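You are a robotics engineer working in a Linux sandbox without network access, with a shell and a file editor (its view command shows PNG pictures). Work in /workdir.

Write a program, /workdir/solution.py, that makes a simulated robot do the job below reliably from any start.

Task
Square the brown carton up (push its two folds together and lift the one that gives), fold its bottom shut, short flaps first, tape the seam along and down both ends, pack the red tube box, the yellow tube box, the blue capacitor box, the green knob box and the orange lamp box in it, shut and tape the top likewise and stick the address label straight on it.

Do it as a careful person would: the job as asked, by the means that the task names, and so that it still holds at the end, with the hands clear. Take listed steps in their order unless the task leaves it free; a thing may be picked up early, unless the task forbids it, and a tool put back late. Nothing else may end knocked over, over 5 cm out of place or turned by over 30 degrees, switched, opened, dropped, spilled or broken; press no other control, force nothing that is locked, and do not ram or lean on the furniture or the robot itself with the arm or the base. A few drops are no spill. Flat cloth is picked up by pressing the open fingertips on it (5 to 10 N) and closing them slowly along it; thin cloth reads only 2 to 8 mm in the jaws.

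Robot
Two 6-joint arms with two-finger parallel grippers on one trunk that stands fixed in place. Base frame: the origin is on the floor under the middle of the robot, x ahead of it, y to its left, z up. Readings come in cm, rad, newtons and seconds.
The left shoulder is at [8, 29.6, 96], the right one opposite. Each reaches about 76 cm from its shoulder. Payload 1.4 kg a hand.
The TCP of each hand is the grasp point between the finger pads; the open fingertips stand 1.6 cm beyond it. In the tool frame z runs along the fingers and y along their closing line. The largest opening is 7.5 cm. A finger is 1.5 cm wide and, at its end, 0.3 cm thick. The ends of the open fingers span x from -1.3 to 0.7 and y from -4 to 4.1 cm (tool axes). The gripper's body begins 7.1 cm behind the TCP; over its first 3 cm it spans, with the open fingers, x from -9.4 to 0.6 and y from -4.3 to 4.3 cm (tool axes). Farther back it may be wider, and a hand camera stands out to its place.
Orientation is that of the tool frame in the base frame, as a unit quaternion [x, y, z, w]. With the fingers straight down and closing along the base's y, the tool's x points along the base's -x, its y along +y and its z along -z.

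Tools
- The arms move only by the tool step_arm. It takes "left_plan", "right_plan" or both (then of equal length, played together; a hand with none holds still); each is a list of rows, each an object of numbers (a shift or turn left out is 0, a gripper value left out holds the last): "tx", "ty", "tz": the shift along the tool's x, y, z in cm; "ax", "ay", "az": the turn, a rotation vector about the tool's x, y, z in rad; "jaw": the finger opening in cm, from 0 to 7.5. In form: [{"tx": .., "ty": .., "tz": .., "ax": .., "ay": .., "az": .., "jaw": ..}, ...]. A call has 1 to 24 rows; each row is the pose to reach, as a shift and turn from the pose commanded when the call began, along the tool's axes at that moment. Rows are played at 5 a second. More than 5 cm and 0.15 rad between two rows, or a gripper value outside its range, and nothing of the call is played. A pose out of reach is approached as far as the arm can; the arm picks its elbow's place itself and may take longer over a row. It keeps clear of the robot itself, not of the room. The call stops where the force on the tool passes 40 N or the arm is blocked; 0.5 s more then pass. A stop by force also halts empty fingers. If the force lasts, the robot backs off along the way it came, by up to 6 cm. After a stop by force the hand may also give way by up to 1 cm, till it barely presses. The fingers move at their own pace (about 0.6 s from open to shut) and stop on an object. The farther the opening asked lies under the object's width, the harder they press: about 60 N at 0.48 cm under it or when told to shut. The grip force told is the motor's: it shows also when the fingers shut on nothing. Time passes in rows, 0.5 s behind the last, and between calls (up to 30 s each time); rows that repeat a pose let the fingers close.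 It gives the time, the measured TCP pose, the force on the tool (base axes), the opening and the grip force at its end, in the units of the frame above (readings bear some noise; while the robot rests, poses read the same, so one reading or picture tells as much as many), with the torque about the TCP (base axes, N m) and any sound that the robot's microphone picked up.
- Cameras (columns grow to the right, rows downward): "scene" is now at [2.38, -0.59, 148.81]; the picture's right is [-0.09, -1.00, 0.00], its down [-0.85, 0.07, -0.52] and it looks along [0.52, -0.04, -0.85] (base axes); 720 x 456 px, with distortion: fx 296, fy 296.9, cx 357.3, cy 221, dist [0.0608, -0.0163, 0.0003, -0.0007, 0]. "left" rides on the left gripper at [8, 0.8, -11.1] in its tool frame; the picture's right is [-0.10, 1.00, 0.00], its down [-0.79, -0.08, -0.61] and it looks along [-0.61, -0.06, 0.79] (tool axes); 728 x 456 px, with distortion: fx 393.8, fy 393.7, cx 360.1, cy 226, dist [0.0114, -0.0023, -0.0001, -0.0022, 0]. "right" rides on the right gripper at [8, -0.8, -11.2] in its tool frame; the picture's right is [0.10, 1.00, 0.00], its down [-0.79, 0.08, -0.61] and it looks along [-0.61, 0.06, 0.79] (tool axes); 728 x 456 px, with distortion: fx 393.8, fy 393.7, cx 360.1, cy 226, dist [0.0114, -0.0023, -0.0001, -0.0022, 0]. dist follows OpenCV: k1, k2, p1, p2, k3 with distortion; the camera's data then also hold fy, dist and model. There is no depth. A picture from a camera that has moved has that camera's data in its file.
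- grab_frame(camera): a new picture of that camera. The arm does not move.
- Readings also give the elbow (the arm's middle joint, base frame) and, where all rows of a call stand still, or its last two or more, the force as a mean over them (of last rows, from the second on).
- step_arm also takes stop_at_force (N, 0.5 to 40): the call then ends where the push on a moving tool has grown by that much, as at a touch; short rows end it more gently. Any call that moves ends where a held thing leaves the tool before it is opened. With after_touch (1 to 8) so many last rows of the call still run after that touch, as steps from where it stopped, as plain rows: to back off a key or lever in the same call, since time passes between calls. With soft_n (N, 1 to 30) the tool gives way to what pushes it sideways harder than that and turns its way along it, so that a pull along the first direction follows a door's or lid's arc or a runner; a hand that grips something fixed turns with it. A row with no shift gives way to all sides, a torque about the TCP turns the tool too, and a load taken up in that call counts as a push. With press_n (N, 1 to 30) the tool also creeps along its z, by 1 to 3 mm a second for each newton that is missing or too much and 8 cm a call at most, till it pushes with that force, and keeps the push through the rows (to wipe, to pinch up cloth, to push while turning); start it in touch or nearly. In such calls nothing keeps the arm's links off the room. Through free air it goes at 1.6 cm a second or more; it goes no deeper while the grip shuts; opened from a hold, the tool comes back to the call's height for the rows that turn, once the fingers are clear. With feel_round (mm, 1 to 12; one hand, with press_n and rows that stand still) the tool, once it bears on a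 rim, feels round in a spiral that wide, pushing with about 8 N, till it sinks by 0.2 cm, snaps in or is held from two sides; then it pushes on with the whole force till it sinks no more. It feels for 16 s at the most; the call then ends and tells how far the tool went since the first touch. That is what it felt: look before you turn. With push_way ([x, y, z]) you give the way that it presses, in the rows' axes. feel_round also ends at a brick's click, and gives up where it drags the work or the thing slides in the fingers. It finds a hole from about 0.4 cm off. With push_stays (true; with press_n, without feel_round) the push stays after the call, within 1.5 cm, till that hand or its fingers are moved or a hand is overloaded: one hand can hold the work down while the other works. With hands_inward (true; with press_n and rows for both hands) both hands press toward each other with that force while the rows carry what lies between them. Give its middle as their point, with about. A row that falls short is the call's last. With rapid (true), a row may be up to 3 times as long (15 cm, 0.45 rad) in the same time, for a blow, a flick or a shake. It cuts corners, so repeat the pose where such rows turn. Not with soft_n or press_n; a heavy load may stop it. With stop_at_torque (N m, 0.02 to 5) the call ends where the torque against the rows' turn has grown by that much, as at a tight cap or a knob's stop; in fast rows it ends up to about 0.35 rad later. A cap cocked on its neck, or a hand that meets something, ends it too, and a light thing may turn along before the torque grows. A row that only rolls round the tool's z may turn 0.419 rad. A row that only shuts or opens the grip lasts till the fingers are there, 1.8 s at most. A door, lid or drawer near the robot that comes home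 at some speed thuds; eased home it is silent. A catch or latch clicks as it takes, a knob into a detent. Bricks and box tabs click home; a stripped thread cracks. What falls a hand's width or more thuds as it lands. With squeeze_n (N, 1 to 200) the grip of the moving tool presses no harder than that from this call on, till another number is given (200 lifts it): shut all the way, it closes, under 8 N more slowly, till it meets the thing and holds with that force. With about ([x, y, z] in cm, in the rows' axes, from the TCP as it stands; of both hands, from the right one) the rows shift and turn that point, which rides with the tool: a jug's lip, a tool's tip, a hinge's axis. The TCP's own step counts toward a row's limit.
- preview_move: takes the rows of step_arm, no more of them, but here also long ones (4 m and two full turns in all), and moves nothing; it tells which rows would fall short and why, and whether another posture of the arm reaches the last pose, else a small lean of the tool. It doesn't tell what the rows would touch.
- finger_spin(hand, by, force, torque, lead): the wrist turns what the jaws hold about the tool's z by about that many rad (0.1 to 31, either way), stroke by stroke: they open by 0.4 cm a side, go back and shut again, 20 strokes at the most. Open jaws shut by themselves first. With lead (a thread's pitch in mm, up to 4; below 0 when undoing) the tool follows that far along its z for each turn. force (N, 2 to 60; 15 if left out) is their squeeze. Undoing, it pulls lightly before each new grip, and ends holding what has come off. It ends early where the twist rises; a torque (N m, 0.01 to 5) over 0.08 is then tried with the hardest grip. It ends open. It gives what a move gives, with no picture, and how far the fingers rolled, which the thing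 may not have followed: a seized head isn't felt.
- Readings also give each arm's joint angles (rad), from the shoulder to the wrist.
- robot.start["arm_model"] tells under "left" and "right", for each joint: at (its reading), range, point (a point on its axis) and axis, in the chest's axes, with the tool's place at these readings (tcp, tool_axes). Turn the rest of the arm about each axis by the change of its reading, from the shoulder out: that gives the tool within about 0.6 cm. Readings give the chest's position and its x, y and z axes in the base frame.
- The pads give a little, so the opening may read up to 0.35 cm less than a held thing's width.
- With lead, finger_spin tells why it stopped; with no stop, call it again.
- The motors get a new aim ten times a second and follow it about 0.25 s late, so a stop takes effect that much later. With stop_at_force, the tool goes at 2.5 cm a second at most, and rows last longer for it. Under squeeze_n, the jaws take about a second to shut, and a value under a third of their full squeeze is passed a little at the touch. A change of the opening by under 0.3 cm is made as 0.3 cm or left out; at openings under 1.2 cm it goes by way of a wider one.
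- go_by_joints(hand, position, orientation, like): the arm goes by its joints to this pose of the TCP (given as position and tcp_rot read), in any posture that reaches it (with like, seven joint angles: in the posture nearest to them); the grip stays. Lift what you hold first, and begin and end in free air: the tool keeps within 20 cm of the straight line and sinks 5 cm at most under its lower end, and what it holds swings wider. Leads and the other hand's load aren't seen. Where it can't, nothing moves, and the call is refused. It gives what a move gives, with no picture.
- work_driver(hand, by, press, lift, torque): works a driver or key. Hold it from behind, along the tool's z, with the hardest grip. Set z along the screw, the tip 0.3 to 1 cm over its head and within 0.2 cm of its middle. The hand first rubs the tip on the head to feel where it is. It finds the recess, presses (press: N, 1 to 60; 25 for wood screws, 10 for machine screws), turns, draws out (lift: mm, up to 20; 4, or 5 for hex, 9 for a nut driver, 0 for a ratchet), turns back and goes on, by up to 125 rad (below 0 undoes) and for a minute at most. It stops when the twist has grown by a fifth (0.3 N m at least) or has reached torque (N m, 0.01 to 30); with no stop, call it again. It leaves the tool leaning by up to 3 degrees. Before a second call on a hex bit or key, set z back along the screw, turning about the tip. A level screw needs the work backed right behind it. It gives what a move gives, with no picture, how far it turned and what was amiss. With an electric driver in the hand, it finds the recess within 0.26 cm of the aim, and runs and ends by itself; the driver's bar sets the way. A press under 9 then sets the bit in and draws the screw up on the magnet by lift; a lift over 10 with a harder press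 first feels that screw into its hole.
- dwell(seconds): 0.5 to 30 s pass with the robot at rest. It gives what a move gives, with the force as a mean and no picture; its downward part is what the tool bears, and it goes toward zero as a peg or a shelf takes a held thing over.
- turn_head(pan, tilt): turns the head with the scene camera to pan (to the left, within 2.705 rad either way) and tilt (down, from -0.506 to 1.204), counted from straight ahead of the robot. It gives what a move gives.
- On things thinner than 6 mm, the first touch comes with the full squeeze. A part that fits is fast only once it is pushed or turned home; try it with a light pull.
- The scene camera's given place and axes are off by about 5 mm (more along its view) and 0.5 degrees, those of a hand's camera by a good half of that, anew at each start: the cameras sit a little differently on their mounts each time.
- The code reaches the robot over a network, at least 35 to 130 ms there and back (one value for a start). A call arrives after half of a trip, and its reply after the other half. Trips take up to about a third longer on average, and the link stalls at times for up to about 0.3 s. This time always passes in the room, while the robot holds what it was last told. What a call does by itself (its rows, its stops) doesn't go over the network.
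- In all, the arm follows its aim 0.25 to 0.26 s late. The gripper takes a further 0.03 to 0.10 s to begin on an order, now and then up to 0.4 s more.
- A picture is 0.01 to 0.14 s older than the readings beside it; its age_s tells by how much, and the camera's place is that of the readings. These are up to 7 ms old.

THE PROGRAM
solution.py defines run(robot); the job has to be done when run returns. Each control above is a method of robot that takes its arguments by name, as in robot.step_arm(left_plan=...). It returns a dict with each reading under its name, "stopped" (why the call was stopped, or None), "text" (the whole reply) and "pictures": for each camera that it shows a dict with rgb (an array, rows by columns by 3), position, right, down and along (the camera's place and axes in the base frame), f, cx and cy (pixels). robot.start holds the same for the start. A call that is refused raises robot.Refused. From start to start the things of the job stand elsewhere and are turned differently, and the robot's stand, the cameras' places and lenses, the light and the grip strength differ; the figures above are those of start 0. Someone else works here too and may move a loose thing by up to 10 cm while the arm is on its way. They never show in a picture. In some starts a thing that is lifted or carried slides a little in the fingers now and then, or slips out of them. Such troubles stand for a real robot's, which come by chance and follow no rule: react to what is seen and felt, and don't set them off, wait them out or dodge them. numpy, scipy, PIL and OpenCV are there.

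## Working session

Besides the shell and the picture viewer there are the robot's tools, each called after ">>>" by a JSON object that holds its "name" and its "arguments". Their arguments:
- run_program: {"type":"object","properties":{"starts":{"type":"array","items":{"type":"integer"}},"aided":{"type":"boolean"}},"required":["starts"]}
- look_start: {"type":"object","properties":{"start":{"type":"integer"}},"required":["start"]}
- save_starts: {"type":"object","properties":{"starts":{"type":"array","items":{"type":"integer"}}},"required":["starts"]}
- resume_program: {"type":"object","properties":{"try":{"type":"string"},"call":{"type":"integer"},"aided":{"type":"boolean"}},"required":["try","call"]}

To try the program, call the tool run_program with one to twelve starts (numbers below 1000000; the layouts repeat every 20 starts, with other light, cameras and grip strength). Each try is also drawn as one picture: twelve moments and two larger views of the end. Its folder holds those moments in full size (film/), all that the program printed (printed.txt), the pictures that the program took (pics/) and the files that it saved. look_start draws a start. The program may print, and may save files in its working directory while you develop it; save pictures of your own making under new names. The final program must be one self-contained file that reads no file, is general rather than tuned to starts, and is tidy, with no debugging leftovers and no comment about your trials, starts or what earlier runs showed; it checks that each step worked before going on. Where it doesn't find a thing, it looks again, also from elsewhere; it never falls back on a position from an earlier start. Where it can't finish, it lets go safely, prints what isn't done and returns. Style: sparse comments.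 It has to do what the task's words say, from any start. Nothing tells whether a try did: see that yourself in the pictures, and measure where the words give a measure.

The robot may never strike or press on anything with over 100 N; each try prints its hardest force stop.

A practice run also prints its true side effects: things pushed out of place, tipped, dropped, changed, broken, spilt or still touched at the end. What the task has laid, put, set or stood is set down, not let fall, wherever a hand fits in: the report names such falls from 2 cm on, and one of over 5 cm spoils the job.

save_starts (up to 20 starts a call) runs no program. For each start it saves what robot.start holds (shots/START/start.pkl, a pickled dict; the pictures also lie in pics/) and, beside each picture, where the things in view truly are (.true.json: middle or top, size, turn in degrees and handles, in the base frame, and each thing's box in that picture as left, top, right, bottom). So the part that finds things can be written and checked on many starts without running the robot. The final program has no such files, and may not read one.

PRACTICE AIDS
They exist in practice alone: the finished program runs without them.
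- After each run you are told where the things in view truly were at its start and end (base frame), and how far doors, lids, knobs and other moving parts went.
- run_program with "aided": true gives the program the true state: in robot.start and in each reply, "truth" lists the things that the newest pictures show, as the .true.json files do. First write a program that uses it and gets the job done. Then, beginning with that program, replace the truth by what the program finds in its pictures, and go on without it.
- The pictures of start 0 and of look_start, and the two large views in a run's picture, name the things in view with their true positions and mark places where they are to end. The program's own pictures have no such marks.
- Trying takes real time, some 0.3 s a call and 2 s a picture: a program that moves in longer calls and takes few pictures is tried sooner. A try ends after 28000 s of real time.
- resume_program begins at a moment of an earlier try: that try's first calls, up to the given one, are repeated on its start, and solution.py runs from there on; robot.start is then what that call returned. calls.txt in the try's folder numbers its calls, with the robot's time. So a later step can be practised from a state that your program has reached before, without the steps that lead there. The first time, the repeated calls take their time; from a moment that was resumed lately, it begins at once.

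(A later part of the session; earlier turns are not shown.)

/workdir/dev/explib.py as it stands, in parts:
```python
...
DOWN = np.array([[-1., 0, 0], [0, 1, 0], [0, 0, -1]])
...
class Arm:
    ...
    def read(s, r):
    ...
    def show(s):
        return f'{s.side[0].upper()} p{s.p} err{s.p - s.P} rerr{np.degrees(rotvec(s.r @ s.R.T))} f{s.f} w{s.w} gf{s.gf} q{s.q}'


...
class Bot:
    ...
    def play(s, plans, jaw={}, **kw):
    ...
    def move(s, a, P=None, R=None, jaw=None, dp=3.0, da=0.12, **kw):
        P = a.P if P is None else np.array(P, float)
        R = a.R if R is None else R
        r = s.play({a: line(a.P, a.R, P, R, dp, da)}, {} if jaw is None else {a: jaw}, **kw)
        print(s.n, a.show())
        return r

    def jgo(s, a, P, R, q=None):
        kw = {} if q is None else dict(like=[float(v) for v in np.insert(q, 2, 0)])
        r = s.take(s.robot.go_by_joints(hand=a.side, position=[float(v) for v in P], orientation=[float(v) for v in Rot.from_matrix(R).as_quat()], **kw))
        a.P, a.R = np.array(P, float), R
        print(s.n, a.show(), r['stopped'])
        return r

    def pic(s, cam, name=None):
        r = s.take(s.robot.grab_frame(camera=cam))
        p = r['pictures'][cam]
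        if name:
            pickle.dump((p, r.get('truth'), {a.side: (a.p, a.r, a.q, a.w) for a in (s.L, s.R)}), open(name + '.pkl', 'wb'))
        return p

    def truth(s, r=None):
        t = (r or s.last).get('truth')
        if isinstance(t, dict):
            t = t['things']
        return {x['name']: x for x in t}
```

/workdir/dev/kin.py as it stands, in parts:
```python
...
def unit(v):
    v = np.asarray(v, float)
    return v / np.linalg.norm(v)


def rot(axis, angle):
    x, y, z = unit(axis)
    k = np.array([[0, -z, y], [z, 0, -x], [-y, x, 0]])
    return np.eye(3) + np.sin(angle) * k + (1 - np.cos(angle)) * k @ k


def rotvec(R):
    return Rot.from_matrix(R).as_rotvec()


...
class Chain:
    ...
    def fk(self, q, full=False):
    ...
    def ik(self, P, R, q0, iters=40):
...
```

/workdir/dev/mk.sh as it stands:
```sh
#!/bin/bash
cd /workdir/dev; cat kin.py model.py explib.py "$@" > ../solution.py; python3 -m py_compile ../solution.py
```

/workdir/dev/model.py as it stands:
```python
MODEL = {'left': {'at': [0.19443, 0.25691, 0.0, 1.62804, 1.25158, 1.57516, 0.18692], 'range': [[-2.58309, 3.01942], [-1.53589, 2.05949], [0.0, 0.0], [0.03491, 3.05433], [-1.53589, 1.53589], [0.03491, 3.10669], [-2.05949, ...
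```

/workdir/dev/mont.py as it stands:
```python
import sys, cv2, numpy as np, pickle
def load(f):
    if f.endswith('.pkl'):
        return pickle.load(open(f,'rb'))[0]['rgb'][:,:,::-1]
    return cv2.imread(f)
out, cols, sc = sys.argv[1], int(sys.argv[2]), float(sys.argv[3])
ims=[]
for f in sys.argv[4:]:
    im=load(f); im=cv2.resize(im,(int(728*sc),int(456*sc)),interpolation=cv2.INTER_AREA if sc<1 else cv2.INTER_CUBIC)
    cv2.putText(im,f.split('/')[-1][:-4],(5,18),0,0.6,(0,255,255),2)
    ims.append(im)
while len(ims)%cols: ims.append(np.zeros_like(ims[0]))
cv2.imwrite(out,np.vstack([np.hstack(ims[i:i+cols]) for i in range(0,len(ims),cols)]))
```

View /workdir/tmp/a.png

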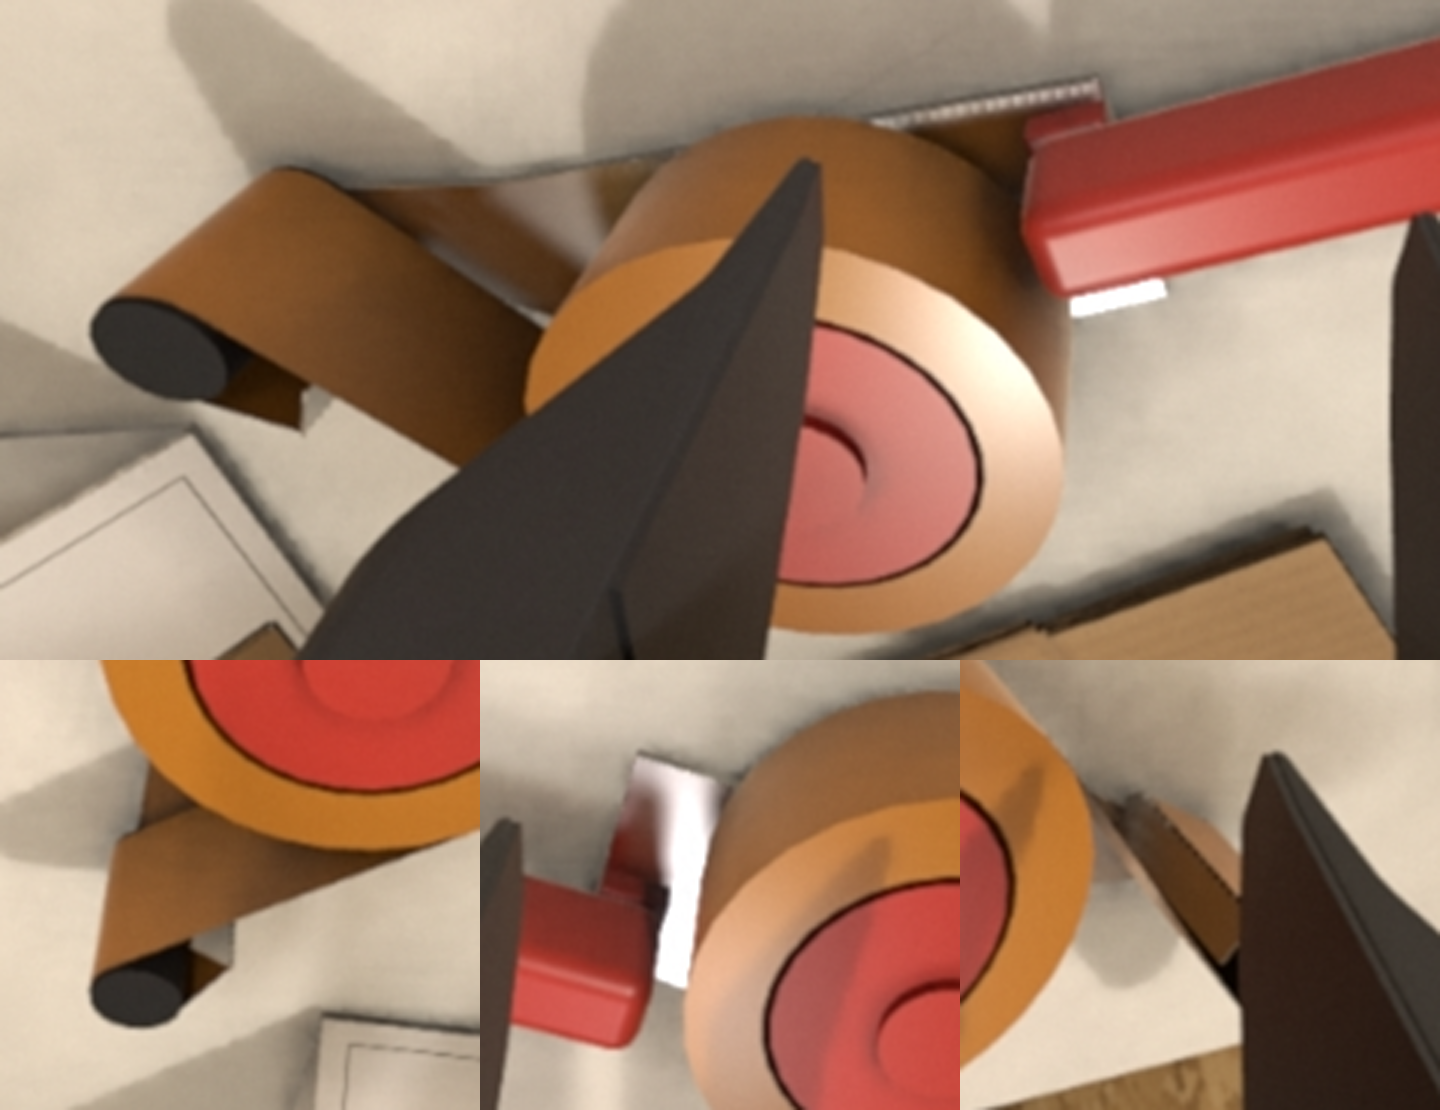

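```bash
cd /workdir/dev && python3 - <<'EOF'
s=open('explib.py').read()
s=s.replace("""        print(s.n, a.show())
        return r

    def jgo""","""        s.note(a)
        return r

    def note(s, a):
        qc, e = a.chain.ik(a.P, a.R, a.q)
        s.log.append((a.side, qc, a.q.copy(), a.f.copy(), a.m.copy(), e))
        print(s.n, a.show(), 'dq', np.degrees(qc - a.q).round(1), 'UNREACH %.1f' % e if e > 0.1 else '')

    def settle(s, a, P, R, n=1, **kw):
        qd, _ = a.chain.ik(np.array(P, float), R, a.q)
        for _ in range(n):
            qc, _ = a.chain.ik(a.P, a.R, a.q)
            s.move(a, *a.chain.fk(np.clip(qc + qd - a.q, *a.chain.lim.T)), **kw)
            print('   left', a.p - P, np.degrees(rotvec(a.r @ R.T)))

    def jmove(s, a, q, dq=0.1, **kw):
        q0, _ = a.chain.ik(a.P, a.R, a.q)
        n = int(np.ceil(np.abs(q - q0).sum() / dq / 1.4)) + 1
        n = max(n, int(np.ceil(np.abs(q - q0).max() / 0.07)))
        s.play({a: [a.chain.fk(q0 + (q - q0) * k / n) for k in range(1, n + 1)]}, **kw)
        s.note(a)

    def jgo""")
s+='''

def cam_pose(side, target, along, dist, right):
    g = 1 if side == 'right' else -1
    along = unit(along)
    right = unit(np.array(right) - along * np.dot(right, along))
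    C = np.column_stack([right, np.cross(along, right), along])
    T = np.column_stack([unit([0.1 * g, 1, 0]), unit([-.79, .08 * g, -.61]), unit([-.61, .06 * g, .79])])
    a, _, b = np.linalg.svd(C @ T.T)
    R = a @ b
    return np.array(target) - along * dist - R @ np.array([8, -.8 * g, -11.2]), R


def rz(d): return rot(Z, np.radians(d))
def ry(d): return rot(Y, np.radians(d))
def rx(d): return rot(X, np.radians(d))
'''
open('explib.py','w').write(s)
EOF
cat > e2.py <<'EOF'
def run(robot):
    b = Bot(robot)
    L, R = b.L, b.R
    g = rz(10)
    h = np.array([44.5, -46.6, 76.9]) + g @ X * 3.0
    G = g @ ry(-25) @ DOWN
    b.move(R, h + [-2, 0, 8], G, jaw=6)
    b.settle(R, h + [-2, 0, 8], G, 2)
    b.pic('right', 'a0')
    b.move(R, R.P + [2, 0, -8.3])
    b.settle(R, h + [0, 0, -0.3], G, 2)
    b.pic('right', 'a1')
    b.move(R, jaw=0)
    b.move(R)
    b.pic('right', 'a2')
    b.move(R, R.P + [0, 0, 10], dp=1.5)
    b.pic('right', 'a3'); b.pic('scene', 'a4'); print(b.truth().get('red tape gun'))
    b.move(R, [38, -22, 100], rz(70) @ ry(-25) @ DOWN, dp=2, da=0.08)
    b.pic('scene', 'a5'); t = b.truth().get('red tape gun'); print(t)
    c = np.array(t['centre']) + rz(70) @ X * 10
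    P, Q = cam_pose('left', c, [0.2, -0.4, -1], 19, [0.7, 1, 0]); b.move(L, P + [0, 8, 5], Q);  b.move(L, P + [0, 4, 2], Q); b.pic('left', 'b0')
    b.move(L, P + [0, 12, 5], Q)
    P, Q = cam_pose('left', c, [0.3, -1, -0.8], 22, [1, 0.3, 0]); b.move(L, P, Q); b.pic('left', 'b1')
    b.move(L, [35, 25, 100], DOWN)
    b.move(R, [30, -12, 118], rz(70) @ ry(-25) @ DOWN, dp=2, da=0.08)
    b.pic('scene', 'b2'); print(b.truth().get('red tape gun'))
    b.move(R, [32, -12, 112], rz(70) @ rx(-60) @ ry(-25) @ DOWN, dp=2, da=0.08)
    b.pic('scene', 'b3'); print(b.truth().get('red tape gun'))
    b.move(R, [32, -12, 112], rz(70) @ rx(60) @ ry(-25) @ DOWN, dp=2, da=0.08)
    b.pic('scene', 'b4'); print(b.truth().get('red tape gun'))
    b.move(R, [32, -12, 112], rz(70) @ rx(90) @ ry(-25) @ DOWN, dp=2, da=0.08)
    b.pic('scene', 'b5'); print(b.truth().get('red tape gun'))
    rng = np.random.default_rng(0)
    q0 = np.array([0.0, 0.3, 1.4, 0.9, 1.57, 0])
    for i in range(30):
        q = q0 + rng.uniform(-1, 1, 6) * [0.2, 0.2, 0.2, 0.5, 0.4, 1.0] if i % 3 == 0 else q + rng.uniform(-1, 1, 6) * 0.05
        b.jmove(L, q)
    pickle.dump(b.log, open('log.pkl', 'wb'))
EOF
./mk.sh e2.py
```

```text
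(no output)
```

>>> {"name": "run_program", "arguments": {"starts": [0], "aided": true}}

```text
start 0: the program ran to its end; ended at 100 s after 65 calls; force stops 1, the hardest at 47 N; side effects: order gun is still touched; picture: runs/004_start0/film.png
truly, at the start (base frame, cm): brown carton middle [46.7, -2.5, 74.2], turned -66.0 degrees; red tube box middle [38.9, 17.9, 76.0], turned -174.0 degrees; brown carton inside top [42.7, -4.2, 82.8], turned -66.0 degrees; yellow tube box middle [38.3, 37.1, 76.0], turned 0.0 degrees; blue capacitor box middle [66.4, 3.7, 75.5], turned -73.0 degrees; green knob box middle [52.2, 28.8, 75.6], turned -81.0 degrees; orange lamp box middle [32.9, -35.0, 75.5], turned -4.0 degrees; address label middle [66.3, 22.7, 81.5], turned -113.0 degrees; brown carton left wall middle [45.3, 0.8, 74.9], turned to 2.0 degrees (shut 90.0, open 0.0); brown carton left bottom flap middle [37.1, -2.9, 74.9], turned to 0.0 degrees (shut 90.0, open 0.0); brown carton left top flap middle [53.6, 4.4, 74.9], turned to 0.0 degrees (shut 90.0, open 0.0); red tape gun middle [53.4, -43.3, 76.9], turned 10.0 degrees; brown carton right bottom flap middle [46.7, -24.8, 74.5], turned to -0.0 degrees (shut 90.0, open 0.0); brown carton back bottom flap middle [45.0, -21.8, 75.2], turned to 0.0 degrees (shut 90.0, open 0.0); brown carton front bottom flap middle [38.1, -6.2, 74.2], turned to 0.0 degrees (shut 90.0, open 0.0); brown carton front top flap middle [55.3, 1.3, 74.2], turned to 0.0 degrees (shut 90.0, open 0.0)
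truly, at the end (base frame, cm): brown carton middle [46.7, -2.5, 74.2], turned -66.0 degrees; red tube box middle [38.9, 17.9, 76.0], turned -174.0 degrees; brown carton inside top [42.7, -4.2, 82.8], turned -66.0 degrees; yellow tube box middle [38.3, 37.1, 76.0], turned 0.0 degrees; blue capacitor box middle [66.4, 3.7, 75.5], turned -73.0 degrees; green knob box middle [52.2, 28.8, 75.6], turned -81.0 degrees; orange lamp box middle [32.9, -35.0, 75.5], turned -4.0 degrees; address label middle [66.3, 22.7, 81.5], turned -113.0 degrees; red tape gun middle [35.4, -11.2, 102.6], turned 69.0 degrees; label feeder middle [70.8, 20.9, 77.7], turned -113.0 degrees; brown carton left top flap middle [53.6, 4.4, 74.9], turned to 0.0 degrees (shut 90.0, open 0.0); roll of packing paper middle [74.0, 38.8, 89.0], turned -90.0 degrees; brown carton front top flap middle [55.3, 1.3, 74.2], turned to 0.0 degrees (shut 90.0, open 0.0); brown carton left wall middle [45.3, 0.8, 74.9], turned to 2.0 degrees (shut 90.0, open 0.0); brown carton back bottom flap middle [45.0, -21.8, 75.2], turned to 0.0 degrees (shut 90.0, open 0.0); brown carton front bottom flap middle [38.1, -6.2, 74.2], turned to 0.0 degrees (shut 90.0, open 0.0)
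truly, parts that move: brown carton left wall turns from 90 (shut) to 0 (open) degrees: 2 at the start, 2 to 2 on the way, 2 at the end; brown carton left bottom flap turns from 90 (shut) to 0 (open) degrees: 0 at the start, 0 to 0 on the way, 0 at the end; brown carton left top flap turns from 90 (shut) to 0 (open) degrees: 0 at the start, 0 to 0 on the way, 0 at the end; brown carton right bottom flap turns from 90 (shut) to 0 (open) degrees: -0 at the start, -0 to -0 on the way, -0 at the end; brown carton back bottom flap turns from 90 (shut) to 0 (open) degrees: 0 at the start, 0 to 0 on the way, 0 at the end; brown carton front bottom flap turns from 90 (shut) to 0 (open) degrees: 0 at the start, 0 to 0 on the way, 0 at the end; brown carton front top flap turns from 90 (shut) to 0 (open) degrees: 0 at the start, 0 to 0 on the way, 0 at the end; brown carton back wall turns from 90 (shut) to 0 (open) degrees: 178 at the start, 178 to 178 on the way, 178 at the end
7.5 gf0.2 q[0.14 0.52 1.15 1.26 1.94 0.94] dq [ 1.9 -1.6  3.4 -0.1  1.  -1.7] 
51 L p[47.52 27.93 96.71] err[1.99 0.26 1.43] rerr[-1.2 -4.3  2.7] f[ 0.3 -1.4  2.8] w7.5 gf0.1 q[0.12 0.56 1.15 1.3  1.94 0.92] dq [ 1.1 -1.2  5.2 -0.3  0.5 -1.9] 
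52 L p[47.45 27.29 95.16] err[1.49 1.11 0.97] rerr[-0.6  -2.34  1.8 ] f[-7.   2.1 -1. ] w7.5 gf0.1 q[0.13 0.59 1.15 1.31 1.94 0.93] dq [ 1.9 -1.   4.1 -0.5  0.2  0.2] 
54 L p[ 57.24  46.35 101.17] err[-0.17  0.23 -1.76] rerr[-3.44  2.11  5.06] f[ 9.8 -4.2  3.1] w7.5 gf0.0 q[-0.18  0.45  1.39  0.5   1.77 -0.87] dq [ 0.1 -3.3  3.4 -4.  -1.7 -5.7] 
55 L p[ 57.15  46.36 100.76] err[-0.43  0.96 -1.31] rerr[-3.33  1.83  5.43] f[ 7.2 -2.   3.3] w7.5 gf0.0 q[-0.17  0.44  1.43  0.46  1.8  -0.92] dq [ 1.  -2.8  3.6 -4.2 -1.3 -5.2] 
56 L p[ 56.93  46.14 100.4 ] err[0.38 0.4  0.  ] rerr[-0.98 -0.36  4.52] f[ 8.  -6.   3.7] w7.5 gf0.1 q[-0.17  0.43  1.47  0.43  1.8  -0.96] dq [-0.3 -2.3  3.6 -2.  -2.8 -4.1] 
57 L p[ 55.95  25.22 113.28] err[ 1.85  2.08 -1.35] rerr[1.75 0.14 2.55] f[ 0.4  1.  -5.1] w7.5 gf0.0 q[0.12 0.24 1.24 0.65 1.66 0.09] dq [ 2.1 -3.   0.6  2.  -1.4  1.2] 
58 L p[ 55.87  23.62 114.65] err[ 1.54  1.57 -0.76] rerr[0.22 0.17 1.66] f[-0.7  1.9 -3. ] w7.5 gf0.0 q[0.15 0.24 1.2  0.66 1.67 0.11] dq [ 2.2 -2.7  1.5  0.9  0.3  0.4] 
59 L p[ 55.48  21.91 114.65] err[ 1.89  1.24 -1.  ] rerr[-0.99  0.42  2.51] f[-0.6  2.1 -4.6] w7.5 gf0.0 q[0.2  0.24 1.2  0.67 1.7  0.1 ] dq [ 2.1 -3.3  1.9  1.1  0.2 -1.1] 
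60 L p[ 48.63  28.74 100.27] err[1.47 1.03 1.36] rerr[ 1.52 -4.01  0.98] f[-2.5 -0.5  0.5] w7.5 gf0.3 q[-0.05  0.46  1.18  1.2   1.52  0.66] dq [ 0.8  0.2  2.4  1.5 -1.3  0.1] 
61 L p[ 48.67  30.36 100.75] err[0.96 1.03 0.08] rerr[ 1.23 -1.48  1.41] f[-7.7 -2.  -6. ] w7.5 gf0.0 q[-0.1   0.46  1.15  1.22  1.5   0.68] dq [ 0.8 -0.8  1.2  1.1 -1.1 -0.1] 
62 L p[ 48.62  28.97 100.81] err[ 0.84  1.65 -0.51] rerr[0.83 1.06 2.73] f[-0.4  0.5 -1.5] w7.5 gf0.0 q[-0.07  0.46  1.16  1.22  1.49  0.68] dq [ 1.8 -2.9  3.2 -1.4 -1.2 -0.6] 
63 L p[53.21 26.32 93.51] err[1.25 2.04 1.45] rerr[ 1.37 -1.37  2.51] f[0.5 1.4 3.4] w7.5 gf0.1 q[-0.04  0.5   1.44  0.75  1.41  0.72] dq [ 1.9 -0.7  4.3 -2.2 -1.5  0.1] 
64 L p[53.15 24.12 93.67] err[2.26 1.75 1.43] rerr[ 0.47 -3.54  3.89] f[-0.1  0.3  1.3] w7.5 gf0.1 q[0.   0.5  1.44 0.74 1.39 0.72] dq [ 1.8 -0.7  3.4  1.  -1.3 -1.6] 
65 L p[51.5  22.61 91.95] err[2.42 1.24 1.95] rerr[-0.98 -4.44  1.88] f[0.3 1.3 1.8] w7.5 gf0.1 q[0.04 0.53 1.45 0.79 1.4  0.72] dq [ 2.  -0.2  3.8  0.9  0.7 -0.1]
```

```bash
cd /workdir; D=$(ls -d runs/* | tail -1); head -32 $D/printed.txt | cut -c1-220; python3 dev/mont.py tmp/a.png 3 0.66 $D/a?.pkl; python3 dev/mont.py tmp/b.png 2 1 $D/b?.pkl
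```

```text
1 R p[ 43.74 -46.04  84.58] err[-1.71  0.04 -0.32] rerr[ 0.43  2.96 -1.97] f[-7.2  2.6 -1.2] w6.01 gf0.0 q[-0.44  0.48  1.77  0.57  1.35 -0.54] dq [ 0.5  0.8 -1.4 -2.  -1.3 -1. ] 
2 R p[ 46.11 -46.22  85.49] err[-0.99 -0.14  0.27] rerr[ 0.07  1.13 -1.54] f[-5.4  1.7  0.3] w6.01 gf0.1 q[-0.43  0.48  1.74  0.52  1.32 -0.56] dq [ 0.5  1.3 -1.  -1.1 -0.8 -0.8] 
   left [ 0.66 -0.14  0.59] [-0.38 -1.74  0.34]
3 R p[ 46.16 -46.2   85.15] err[-0.28 -0.31  0.54] rerr[-0.24 -0.35 -1.22] f[-5.6  1.9  0.8] w6.01 gf0.0 q[-0.43  0.49  1.74  0.51  1.32 -0.56] dq [ 0.5  1.2 -0.6  0.  -0.3 -0.6] 
   left [ 0.71 -0.12  0.25] [-0.29 -1.48  0.36]
5 R p[ 47.68 -45.86  76.94] err[-0.76  0.03  0.63] rerr[0.39 1.09 0.03] f[-2.  -0.7  2.6] w6.01 gf0.1 q[-0.41  0.71  1.74  0.32  1.32 -0.56] dq [ 0.4  1.4 -0.5 -2.1  0.1  0.3] 
6 R p[ 48.45 -46.17  77.13] err[ 0.23 -0.06  1.15] rerr[ 0.15 -0.78  0.83] f[-0.3 -0.1  2.5] w6.01 gf0.1 q[-0.41  0.71  1.74  0.28  1.32 -0.55] dq [ 0.2  1.4  0.4 -1.3  0.8  0.8] 
   left [ 1.   -0.09  0.53] [-0.24 -1.86  0.85]
7 R p[ 48.16 -46.27  76.87] err[ 0.97 -0.27  1.41] rerr[-0.44 -2.27  0.89] f[ 0.9 -0.7  3. ] w6.01 gf0.1 q[-0.41  0.72  1.75  0.28  1.33 -0.54] dq [ 0.1  1.4  0.7 -0.   0.9  0.8] 
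   left [ 0.71 -0.19  0.27] [-0.58 -1.39  0.07]
9 R p[ 48.   -46.15  76.75] err[ 0.81 -0.15  1.29] rerr[-0.19 -2.03  0.72] f[ 1.  -1.8  5.1] w2.2 gf60.4 q[-0.41  0.71  1.76  0.28  1.33 -0.53] dq [ 0.1  1.5  0.4 -0.   0.9  0.5] 
10 R p[ 48.   -46.14  76.75] err[ 0.81 -0.14  1.29] rerr[-0.19 -2.03  0.72] f[ 0.3 -1.   5.4] w2.2 gf59.7 q[-0.41  0.71  1.76  0.28  1.33 -0.53] dq [ 0.1  1.5  0.4 -0.   0.9  0.5] 
12 R p[ 45.41 -45.58  82.28] err[-1.78  0.42 -3.18] rerr[1.03 5.13 0.05] f[ 0.1  0.  -8.4] w2.17 gf60.1 q[-0.41  0.6   1.67  0.6   1.37 -0.53] dq [ 0.1 -3.2 -1.8 -0.2 -0.9  0.4] 
{'name': 'red tape gun', 'centre': [50.6, -43.2, 81.7], 'size': [30.7, 12.5, 5.8], 'yaw': 9.0, 'tilt': 6, 'foot_top_z': [77.2, 86.1], 'handles': [[41.7, -46.3, 82.5]]}
15 R p[ 37.85 -23.29  97.49] err[-0.15 -1.29 -2.51] rerr[-3.72  3.89 -2.02] f[ 0.5 -0.8 -8. ] w2.17 gf60.5 q[ 0.15  0.15  1.67  1.17  1.25 -1.  ] dq [ 0.6 -2.9 -1.7  0.5 -3.2 -0.9] 
{'name': 'red tape gun', 'centre': [38.3, -17.3, 97.0], 'size': [30.7, 12.5, 5.8], 'yaw': 67.0, 'tilt': 5, 'foot_top_z': [92.7, 101.3], 'handles': [[36.4, -26.6, 97.8]]}
17 L p[36.94 17.24 98.82] err[-3.46 14.99 -7.77] rerr[  2.23 -15.87  24.75] f[-9.   3.1 -4.3] w7.5 gf0.0 q[0.35 0.47 1.23 1.5  1.54 0.18] dq [ 15.   19.3 -45.4  -4.   -8.2  -9.7] UNREACH 16.2
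18 L p[38.27 14.51 96.09] err[-2.13 16.26 -7.5 ] rerr[  3.4  -13.4   23.38] f[-9.   4.9 -3.6] w7.5 gf0.1 q[0.41 0.61 1.12 1.5  1.54 0.21] dq [ 15.3  15.5 -39.2  -5.   -8.8  -7.8] UNREACH 14.3
20 L p[35.12 20.4  98.36] err[-5.28 14.15 -8.23] rerr[  3.2  -13.36  25.04] f[ 5.8 -2.7  3.7] w7.5 gf0.1 q[0.28 0.39 1.36 1.48 1.54 0.12] dq [ 15.4  19.3 -45.8  -1.1  -6.8  -9.7] UNREACH 14.6
21 L p[37.89 14.32 93.07] err[-1.86 15.69 -8.55] rerr[  3.5  -10.36  25.42] f[ 6.3 -3.1  1.1] w7.5 gf0.1 q[ 0.53  0.18  1.82  0.8   1.65 -0.25] dq [ 12.3  42.7 -88.4  42.4 -12.2 -10.2] UNREACH 4.9
23 L p[24.66 36.84 91.07] err[-10.34  11.84  -8.93] rerr[  3.71 -14.94  24.67] f[4.3 0.9 1.7] w7.5 gf0.1 q[-0.34 -0.34  2.37  0.85  1.6   0.09] dq [ 28.2  34.1 -52.3  33.4  -1.8   3.6] 
24 R p[ 33.07 -16.52 109.24] err[ 3.07 -4.52 -8.76] rerr[-2.52  2.67  0.3 ] f[-2.2 -2.7 -9.6] w2.17 gf59.6 q[ 0.4   0.1   1.24  1.55  1.28 -0.78] dq [ 10.4  15.9 -56.4  -0.7   2.2  11.3] UNREACH 17.8
{'name': 'red tape gun', 'centre': [33.3, -10.3, 109.0], 'size': [30.7, 12.5, 5.8], 'yaw': 70.0, 'tilt': 3, 'foot_top_z': [105.2, 112.7], 'handles': [[31.7, -19.7, 109.5]]}
26 R p[ 34.06 -16.57 101.3 ] err[  2.06  -4.57 -10.7 ] rerr[-5.31  8.17  1.45] f[ 3.9  2.9 -1.1] w2.17 gf60.3 q[ 0.84 -0.42  2.37  0.38  2.13 -0.95] dq [ 13.    3.  -21.2  14.7  13.2   8.8] 
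{'name': 'red tape gun', 'centre': [34.7, -10.7, 99.8], 'size': [30.7, 12.5, 5.8], 'yaw': 71.0, 'tilt': 56, 'foot_top_z': [91.3, 108.2], 'handles': [[32.6, -19.6, 102.2]]}
29 R p[ 34.95 -16.89 103.42] err[ 2.95 -4.89 -8.58] rerr[-19.12 -40.89   0.97] f[-8.2 -0.4 -9.2] w2.17 gf60.2 q[ 0.29  0.27  1.31  1.53  1.13 -0.84] dq [ -3.4  28.1 -66.3   0.4 -32.3  -2.4] UNREACH 31.0
{'name': 'red tape gun', 'centre': [35.3, -10.6, 103.3], 'size': [30.7, 12.5, 5.8], 'yaw': 69.0, 'tilt': 14, 'foot_top_z': [98.0, 108.6], 'handles': [[33.6, -19.9, 103.6]]}
31 R p[ 34.93 -16.87 103.43] err[ 2.93 -4.87 -8.57] rerr[-29.17 -69.14   2.06] f[-8.  -0.6 -8. ] w2.17 gf59.7 q[ 0.29  0.27  1.31  1.53  1.13 -0.84] dq [ -5.8  22.2 -42.1   0.4 -48.7 -10.5] UNREACH 33.1
{'name': 'red tape gun', 'centre': [35.3, -10.6, 103.3], 'size': [30.7, 12.5, 5.8], 'yaw': 69.0, 'tilt': 14, 'foot_top_z': [98.0, 108.6], 'handles': [[33.5, -19.9, 103.6]]}
33 L p[ 39.45  41.81 107.23] err[-19.98  13.76 -14.75] rerr[-9.88  5.09 14.98] f[  0.6 -18.2 -13. ] w7.5 gf0.0 q[-0.45 -0.51  2.32  0.16  1.54  0.89] dq [ 28.9  41.2 -63.3  14.6  15.9  -3.6] 
34 L p[ 39.57  41.91 107.26] err[-19.87  13.75 -12.24] rerr[-12.74  -0.1   15.57] f[ -6.7 -15.2 -12.6] w7.5 gf0.1 q[-0.45 -0.51  2.32  0.16  1.55  0.89] dq [ 29.2  42.2 -62.9  17.3  17.1  -6.8] 
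35 L p[ 39.49  42.92 111.15] err[-19.02  15.98 -10.43] rerr[-4.91 -3.4  18.32] f[-1.4 -7.7 -9.1] w7.5 gf0.0 q[-0.41 -0.56  2.31  0.07  1.68  0.82] dq [ 29.   42.9 -60.9  20.2  11.7  -2.3] 
```

View /workdir/tmp/a.png

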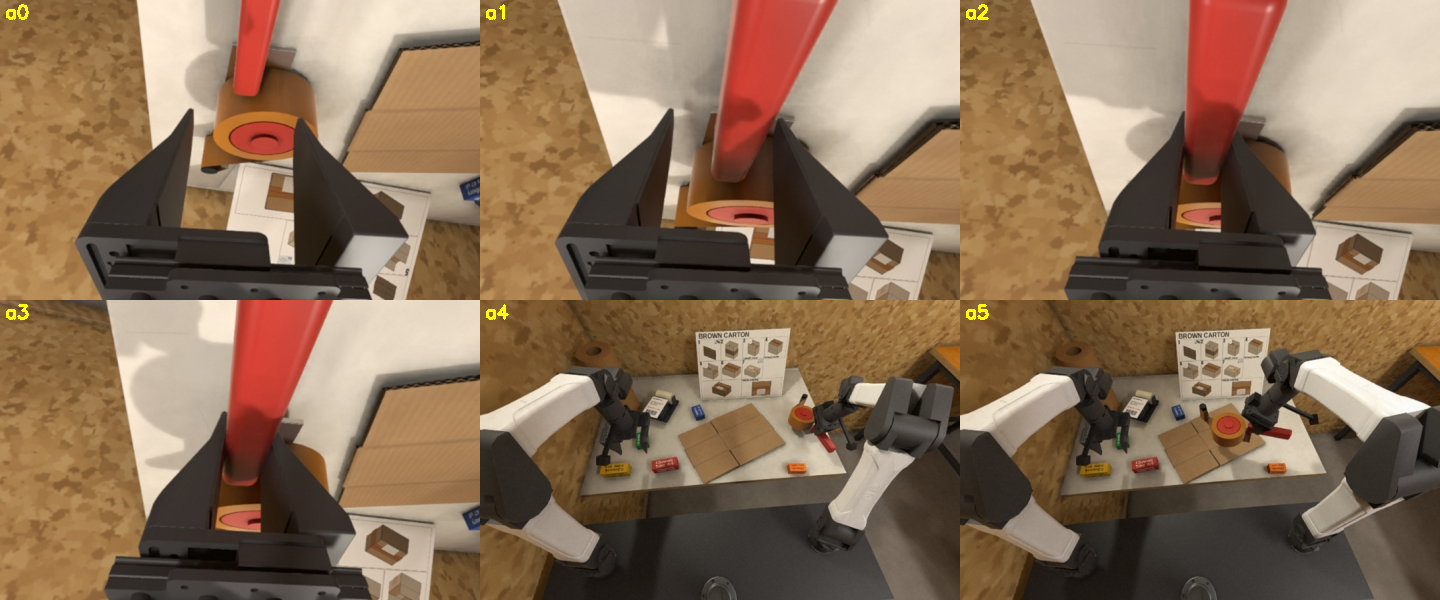

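View /workdir/tmp/b.png

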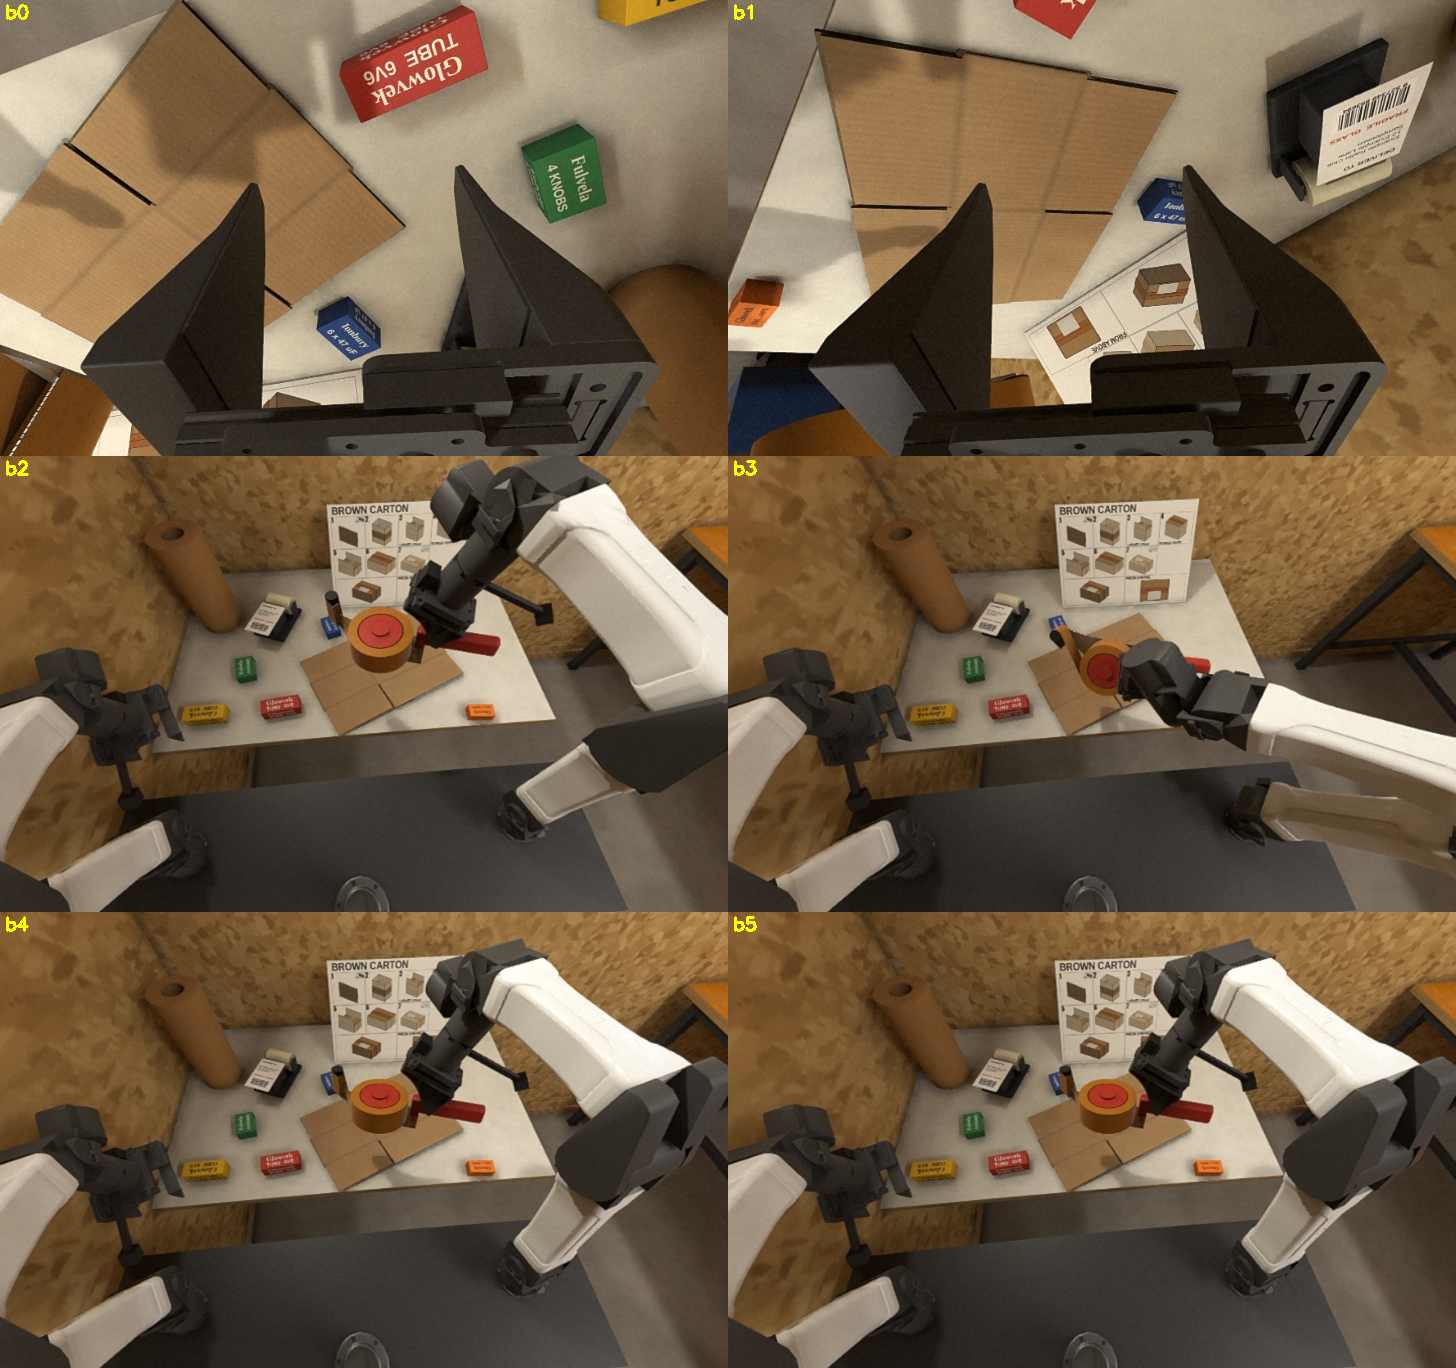

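```bash
cd /workdir; D=$(ls -d runs/* | tail -1); sed -n '33,60p' $D/printed.txt | cut -c1-200 | grep -n STOP; sed -n '33,80p' $D/printed.txt | sed 's/.*f\[/f[/' | cut -c1-140 | head -24; head -c 1500 runs/003_start0/printed.txt | head -1 | cut -c1-700; sed -n '2,26p' runs/003_start0/printed.txt | cut -c1-300
```

```text
1:STOPPED stopped in row 5 (left hand): the force on the tool passed its limit at 47 N (the readings are from after the stop); the commanded pose is now the measured one
STOPPED stopped in row 5 (left hand): the force on the tool passed its limit at 47 N (the readings are from after the stop); the commanded p
f[-3.7 -1.2  1.2] w7.5 gf0.1 q[-0.45 -0.58  2.3   0.15  1.56  0.72] dq [ 0.1  0.  -0.   0.1  0.1 -0. ] 
f[-8.7  0.  -7.5] w7.5 gf0.0 q[-0.1   0.26  1.25  0.55  1.72  0.34] dq [ 1.7 -0.4  0.8  1.4  0.1 -1.8] 
f[-4.7  0.6 -6. ] w7.5 gf0.1 q[-0.08  0.26  1.22  0.56  1.73  0.32] dq [ 1.8 -1.   0.3  1.7 -0.  -1.5] 
f[-0.5  0.6  1.9] w7.5 gf0.1 q[-0.04  0.47  1.5   0.75  1.64 -0.31] dq [ 1.8 -0.6  4.   0.5 -1.  -2.4] 
f[1.  0.8 1.1] w7.5 gf0.0 q[-0.02  0.47  1.5   0.78  1.62 -0.32] dq [ 1.6 -1.5  3.4  1.  -1.1 -1.2] 
f[-1.4 -0.7  3.1] w7.5 gf0.1 q[-0.05  0.48  1.52  0.79  1.63 -0.35] dq [ 0.5 -0.5  4.3 -0.9  0.5 -2.4] 
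f[ 0.5 -1.3 -2.5] w7.5 gf0.0 q[-0.07  0.21  1.37  1.15  1.38 -0.85] dq [ 0.5 -2.6  0.4  2.6 -1.5 -2.6] 
f[-0.7 -1.2 -3.6] w7.5 gf0.0 q[-0.08  0.18  1.32  1.17  1.36 -0.86] dq [ 0.4 -2.9  0.9  2.  -1.5 -1.2] 
f[-6.9 -2.1 -5.4] w7.5 gf0.0 q[-0.12  0.18  1.32  1.17  1.36 -0.83] dq [ 0.6 -0.5  0.4 -0.2 -0.7 -0.5] 
f[1.1 1.1 3.6] w7.5 gf0.0 q[-0.06  0.49  1.33  0.85  1.65  0.97] dq [ 2.  -0.4  3.7 -1.5  0.9  0.9] 
f[0.5 0.4 3.1] w7.5 gf0.0 q[-0.01  0.49  1.36  0.85  1.66  1.01] dq [ 1.9 -0.6  4.  -1.2  0.4  0.3] 
f[-0.2 -0.1  2.3] w7.5 gf0.0 q[-0.01  0.51  1.37  0.86  1.65  1.04] dq [ 1.4 -0.6  4.5  0.4 -1.1 -0. ] 
f[-8.9  2.4 -4.3] w7.5 gf0.2 q[0.14 0.52 1.15 1.26 1.94 0.94] dq [ 1.9 -1.6  3.4 -0.1  1.  -1.7] 
f[ 0.3 -1.4  2.8] w7.5 gf0.1 q[0.12 0.56 1.15 1.3  1.94 0.92] dq [ 1.1 -1.2  5.2 -0.3  0.5 -1.9] 
f[-7.   2.1 -1. ] w7.5 gf0.1 q[0.13 0.59 1.15 1.31 1.94 0.93] dq [ 1.9 -1.   4.1 -0.5  0.2  0.2] 
f[ 9.8 -4.2  3.1] w7.5 gf0.0 q[-0.18  0.45  1.39  0.5   1.77 -0.87] dq [ 0.1 -3.3  3.4 -4.  -1.7 -5.7] 
f[ 7.2 -2.   3.3] w7.5 gf0.0 q[-0.17  0.44  1.43  0.46  1.8  -0.92] dq [ 1.  -2.8  3.6 -4.2 -1.3 -5.2] 
f[ 8.  -6.   3.7] w7.5 gf0.1 q[-0.17  0.43  1.47  0.43  1.8  -0.96] dq [-0.3 -2.3  3.6 -2.  -2.8 -4.1] 
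f[ 0.4  1.  -5.1] w7.5 gf0.0 q[0.12 0.24 1.24 0.65 1.66 0.09] dq [ 2.1 -3.   0.6  2.  -1.4  1.2] 
f[-0.7  1.9 -3. ] w7.5 gf0.0 q[0.15 0.24 1.2  0.66 1.67 0.11] dq [ 2.2 -2.7  1.5  0.9  0.3  0.4] 
f[-0.6  2.1 -4.6] w7.5 gf0.0 q[0.2  0.24 1.2  0.67 1.7  0.1 ] dq [ 2.1 -3.3  1.9  1.1  0.2 -1.1] 
f[-2.5 -0.5  0.5] w7.5 gf0.3 q[-0.05  0.46  1.18  1.2   1.52  0.66] dq [ 0.8  0.2  2.4  1.5 -1.3  0.1] 
f[-7.7 -2.  -6. ] w7.5 gf0.0 q[-0.1   0.46  1.15  1.22  1.5   0.68] dq [ 0.8 -0.8  1.2  1.1 -1.1 -0.1] 
dict_keys(['stopped', 'text', 'time_s', 'left_position', 'left_tcp_rot', 'left_contact_force', 'left_moment', 'left_grip_width', 'left_finger_force', 'left_joint angles', 'left_elbow', 'right_position', 'right_tcp_rot', 'right_contact_force', 'right_moment', 'right_grip_width', 'right_finger_force', 'right_joint angles', 'right_elbow', 'chest position', 'chest axes', 'head pan, tilt', 'truth', 'pictures', 'arm_model']) [{'name': 'brown carton', 'centre': [46.7, -2.5, 74.2], 'size': [24.0, 10.1, 0.4], 'yaw': -66.0, 'tilt': 0, 'foot_top_z': [74.0, 74.3]}, {'name': 'red tube box', 'centre': [38.9, 17.9, 76.0], 'size': [4.0, 10.0, 4.0], 'yaw': -174.0, 'tilt': 0, 'foot_top_z': [74.0, 78.0]}, {'na
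['Refused', 'start']
1 R p[ 35.28 -43.07  92.12] err[-0.72 -0.07  0.12] rerr[-0.    0.8   0.46] f[-6.9  1.2 -2.5] w7.5 gf0.0 q[-0.37  0.37  1.62  1.16  1.58 -0.38]
time_s: 1.4
left_position: [34.97, 23.57, 95.62]
left_tcp_rot: [0.004, 1.0, 0.002, 0.003]
left_contact_force: [-0.5, -0.2, 0.9]
left_moment: [0.02, 0.01, 0.02]
left_grip_width: 7.5
left_finger_force: 0.1
left_joint angles: [0.194, 0.257, 0.0, 1.628, 1.251, 1.576, 0.187]
left_elbow: [14.5, 28.31, 121.51]
right_position: [35.28, -43.07, 92.12]
right_tcp_rot: [-0.004, 1.0, 0.0, -0.007]
right_contact_force: [-6.9, 1.2, -2.5]
right_moment: [-0.03, 0.1, 0.07]
right_grip_width: 7.5
right_finger_force: 0.0
right_joint angles: [-0.367, 0.374, 0.0, 1.616, 1.164, 1.576, -0.377]
right_elbow: [16.89, -34.2, 120.62]
right joints allow a turn about the tool's z of: [2.443, -1.745]
chest position: [0.01, -0.01, 96.02]
chest axes: [[1.0, 0.0, 0.0], [0.0, 1.0, 0.0], [0.0, 0.0, 1.0]]
head pan, tilt: [-0.086, 1.023] dict_keys(['stopped', 'text', 'time_s', 'left_position', 'left_tcp_rot', 'left_contact_force', 'left_moment', 'left_grip_width', 'left_finger_force', 'left_joint angles', 'left_elbow', 'right_position', 'right_tcp_rot', 'right_contact_force', 'right_moment', 'right_gr
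2 R p[ 41.71 -43.41  90.07] err[-0.29 -0.41  0.07] rerr[-0.46 -0.57  0.69] f[-7.7  1.3 -2.7] w7.5 gf0.1 q[-0.32  0.61  1.35  1.18  1.58 -0.33] None
time_s: 2.3
```

```bash
cd /workdir/dev && python3 - <<'EOF'
s=open('explib.py').read()
s=s.replace("""    def jgo(""","""    def reach(s, a, P, R, **kw):
        q, e = a.chain.ik(np.array(P, float), R, a.q, 80)
        if e > 0.1:
            print('cannot reach', P, e, q)
        s.jmove(a, q, **kw)

    def jgo(""")
open('explib.py','w').write(s)
EOF
cat > chk.py <<'EOF'
exec(open('/workdir/dev/kin.py').read()); exec(open('/workdir/dev/model.py').read()); exec(open('/workdir/dev/explib.py').read())
CH={k:Chain(MODEL[k],np.array([0,0,96.])) for k in MODEL}
def solve(side,P,R):
    best=None
    for q0 in ([0,.4,1.5,.6,1.57,0],[0.5,.4,1.8,-.3,1.57,1.],[0.5,.4,1.8,-.3,1.57,-1.]):
        q,e=CH[side].ik(np.array(P,float),R,q0,80)
        if best is None or e<best[1]: best=(q,e)
        if e<.05: break
    return best
EOF
python3 - <<'EOF'
exec(open('/workdir/dev/chk.py').read())
for t in (0,-45,-90,-120):
    print(t,solve('right',[44,-8,88],ry(t)@rz(90)@ry(-25)@DOWN))
print(solve('left',[33,14,92],DOWN))
for r in (0,-55,35,90):
    print(r,solve('right',[30,2,112],rx(90)@rz(r)@DOWN), solve('right',[36,2,112],rz(-30)@rx(90)@rz(r)@DOWN))
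EOF
cat > e3.py <<'EOF'
def run(robot):
    b = Bot(robot)
    L, R = b.L, b.R
    b.reach(R, [40, -20, 105], ry(-60) @ DOWN)
    for i, r in enumerate((0, 35, 125, 170)):
        b.reach(R, [36, 2, 112], rz(-30) @ rx(90) @ rz(r) @ DOWN, jaw={R: 0 if i != 1 else 7.5})
        b.pic('scene', 'h%d' % i)
    b.reach(R, [40, -20, 105], ry(-60) @ DOWN)
    g = rz(10)
    h = np.array([44.5, -46.6, 76.9]) + g @ X * 3.0
    G = g @ ry(-25) @ DOWN
    b.reach(R, h + [-2, 0, 8], G, jaw={R: 6})
    b.move(R, h + [0, 0, -0.6])
    b.settle(R, h + [0, 0, -0.3], G, 1)
    b.move(R, jaw=0)
    b.move(R, R.P + [0, 0, 12], dp=1.5)
    b.reach(L, [33, 14, 92], DOWN)
    for i, t in enumerate((0, -45, -90, -120)):
        b.reach(R, [44, -8, 88], ry(t) @ rz(90) @ ry(-25) @ DOWN)
        b.pic('left', 'b%d' % i); print(b.truth().get('red tape gun'))
        if i == 1:
            b.move(R, R.P + [0, 10, 0]); b.pic('left', 'b9'); print(b.truth().get('red tape gun'))
            b.move(R, R.P - [0, 10, 0])
EOF
./mk.sh e3.py
```

```text
0 (array([ 0.46,  0.58,  1.47,  0.89,  1.18, -1.07]), np.float64(0.0012065252742783181))
-45 (array([ 0.63,  0.23,  2.33, -0.28,  1.61, -1.14]), np.float64(0.0014584151120835991))
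-90 (array([ 0.73,  0.84,  2.62, -1.54,  1.87, -1.57]), np.float64(10.427542139397849))
-120 (array([1.41, 1.74, 2.24, 1.54, 3.11, 2.06]), np.float64(35.38935994370054))
(array([0.47, 0.33, 1.68, 1.13, 1.57, 0.47]), np.float64(0.0001246433580757831))
0 (array([ 0.5 , -0.  ,  2.24, -0.66,  0.5 ,  1.57]), np.float64(0.0007224726068762461)) (array([ 0.54, -0.1 ,  2.33, -0.66,  1.07,  1.57]), np.float64(0.00019262384533747388))
-55 (array([ 0.52,  0.03,  2.38, -0.83,  0.52,  2.06]), np.float64(9.507526294675849)) (array([ 0.59, -0.04,  2.45, -0.84,  1.11,  2.06]), np.float64(9.637837846843974))
35 (array([ 0.51, -0.07,  2.19, -0.55,  0.51,  0.96]), np.float64(0.0006123207080668924)) (array([ 0.57, -0.15,  2.27, -0.54,  1.09,  0.96]), np.float64(0.0003469811511892946))
90 (array([ 0.57, -0.21,  2.24, -0.46,  0.57,  0.  ]), np.float64(0.00187538499761527)) (array([ 0.68, -0.24,  2.26, -0.45,  1.21,  0.  ]), np.float64(0.006106723108865847))
```

```bash
cd /workdir/dev && sed -i 's/(0, -45, -90, -120)/(0, -45, -75)/' e3.py && ./mk.sh e3.py
```

```text
(no output)
```

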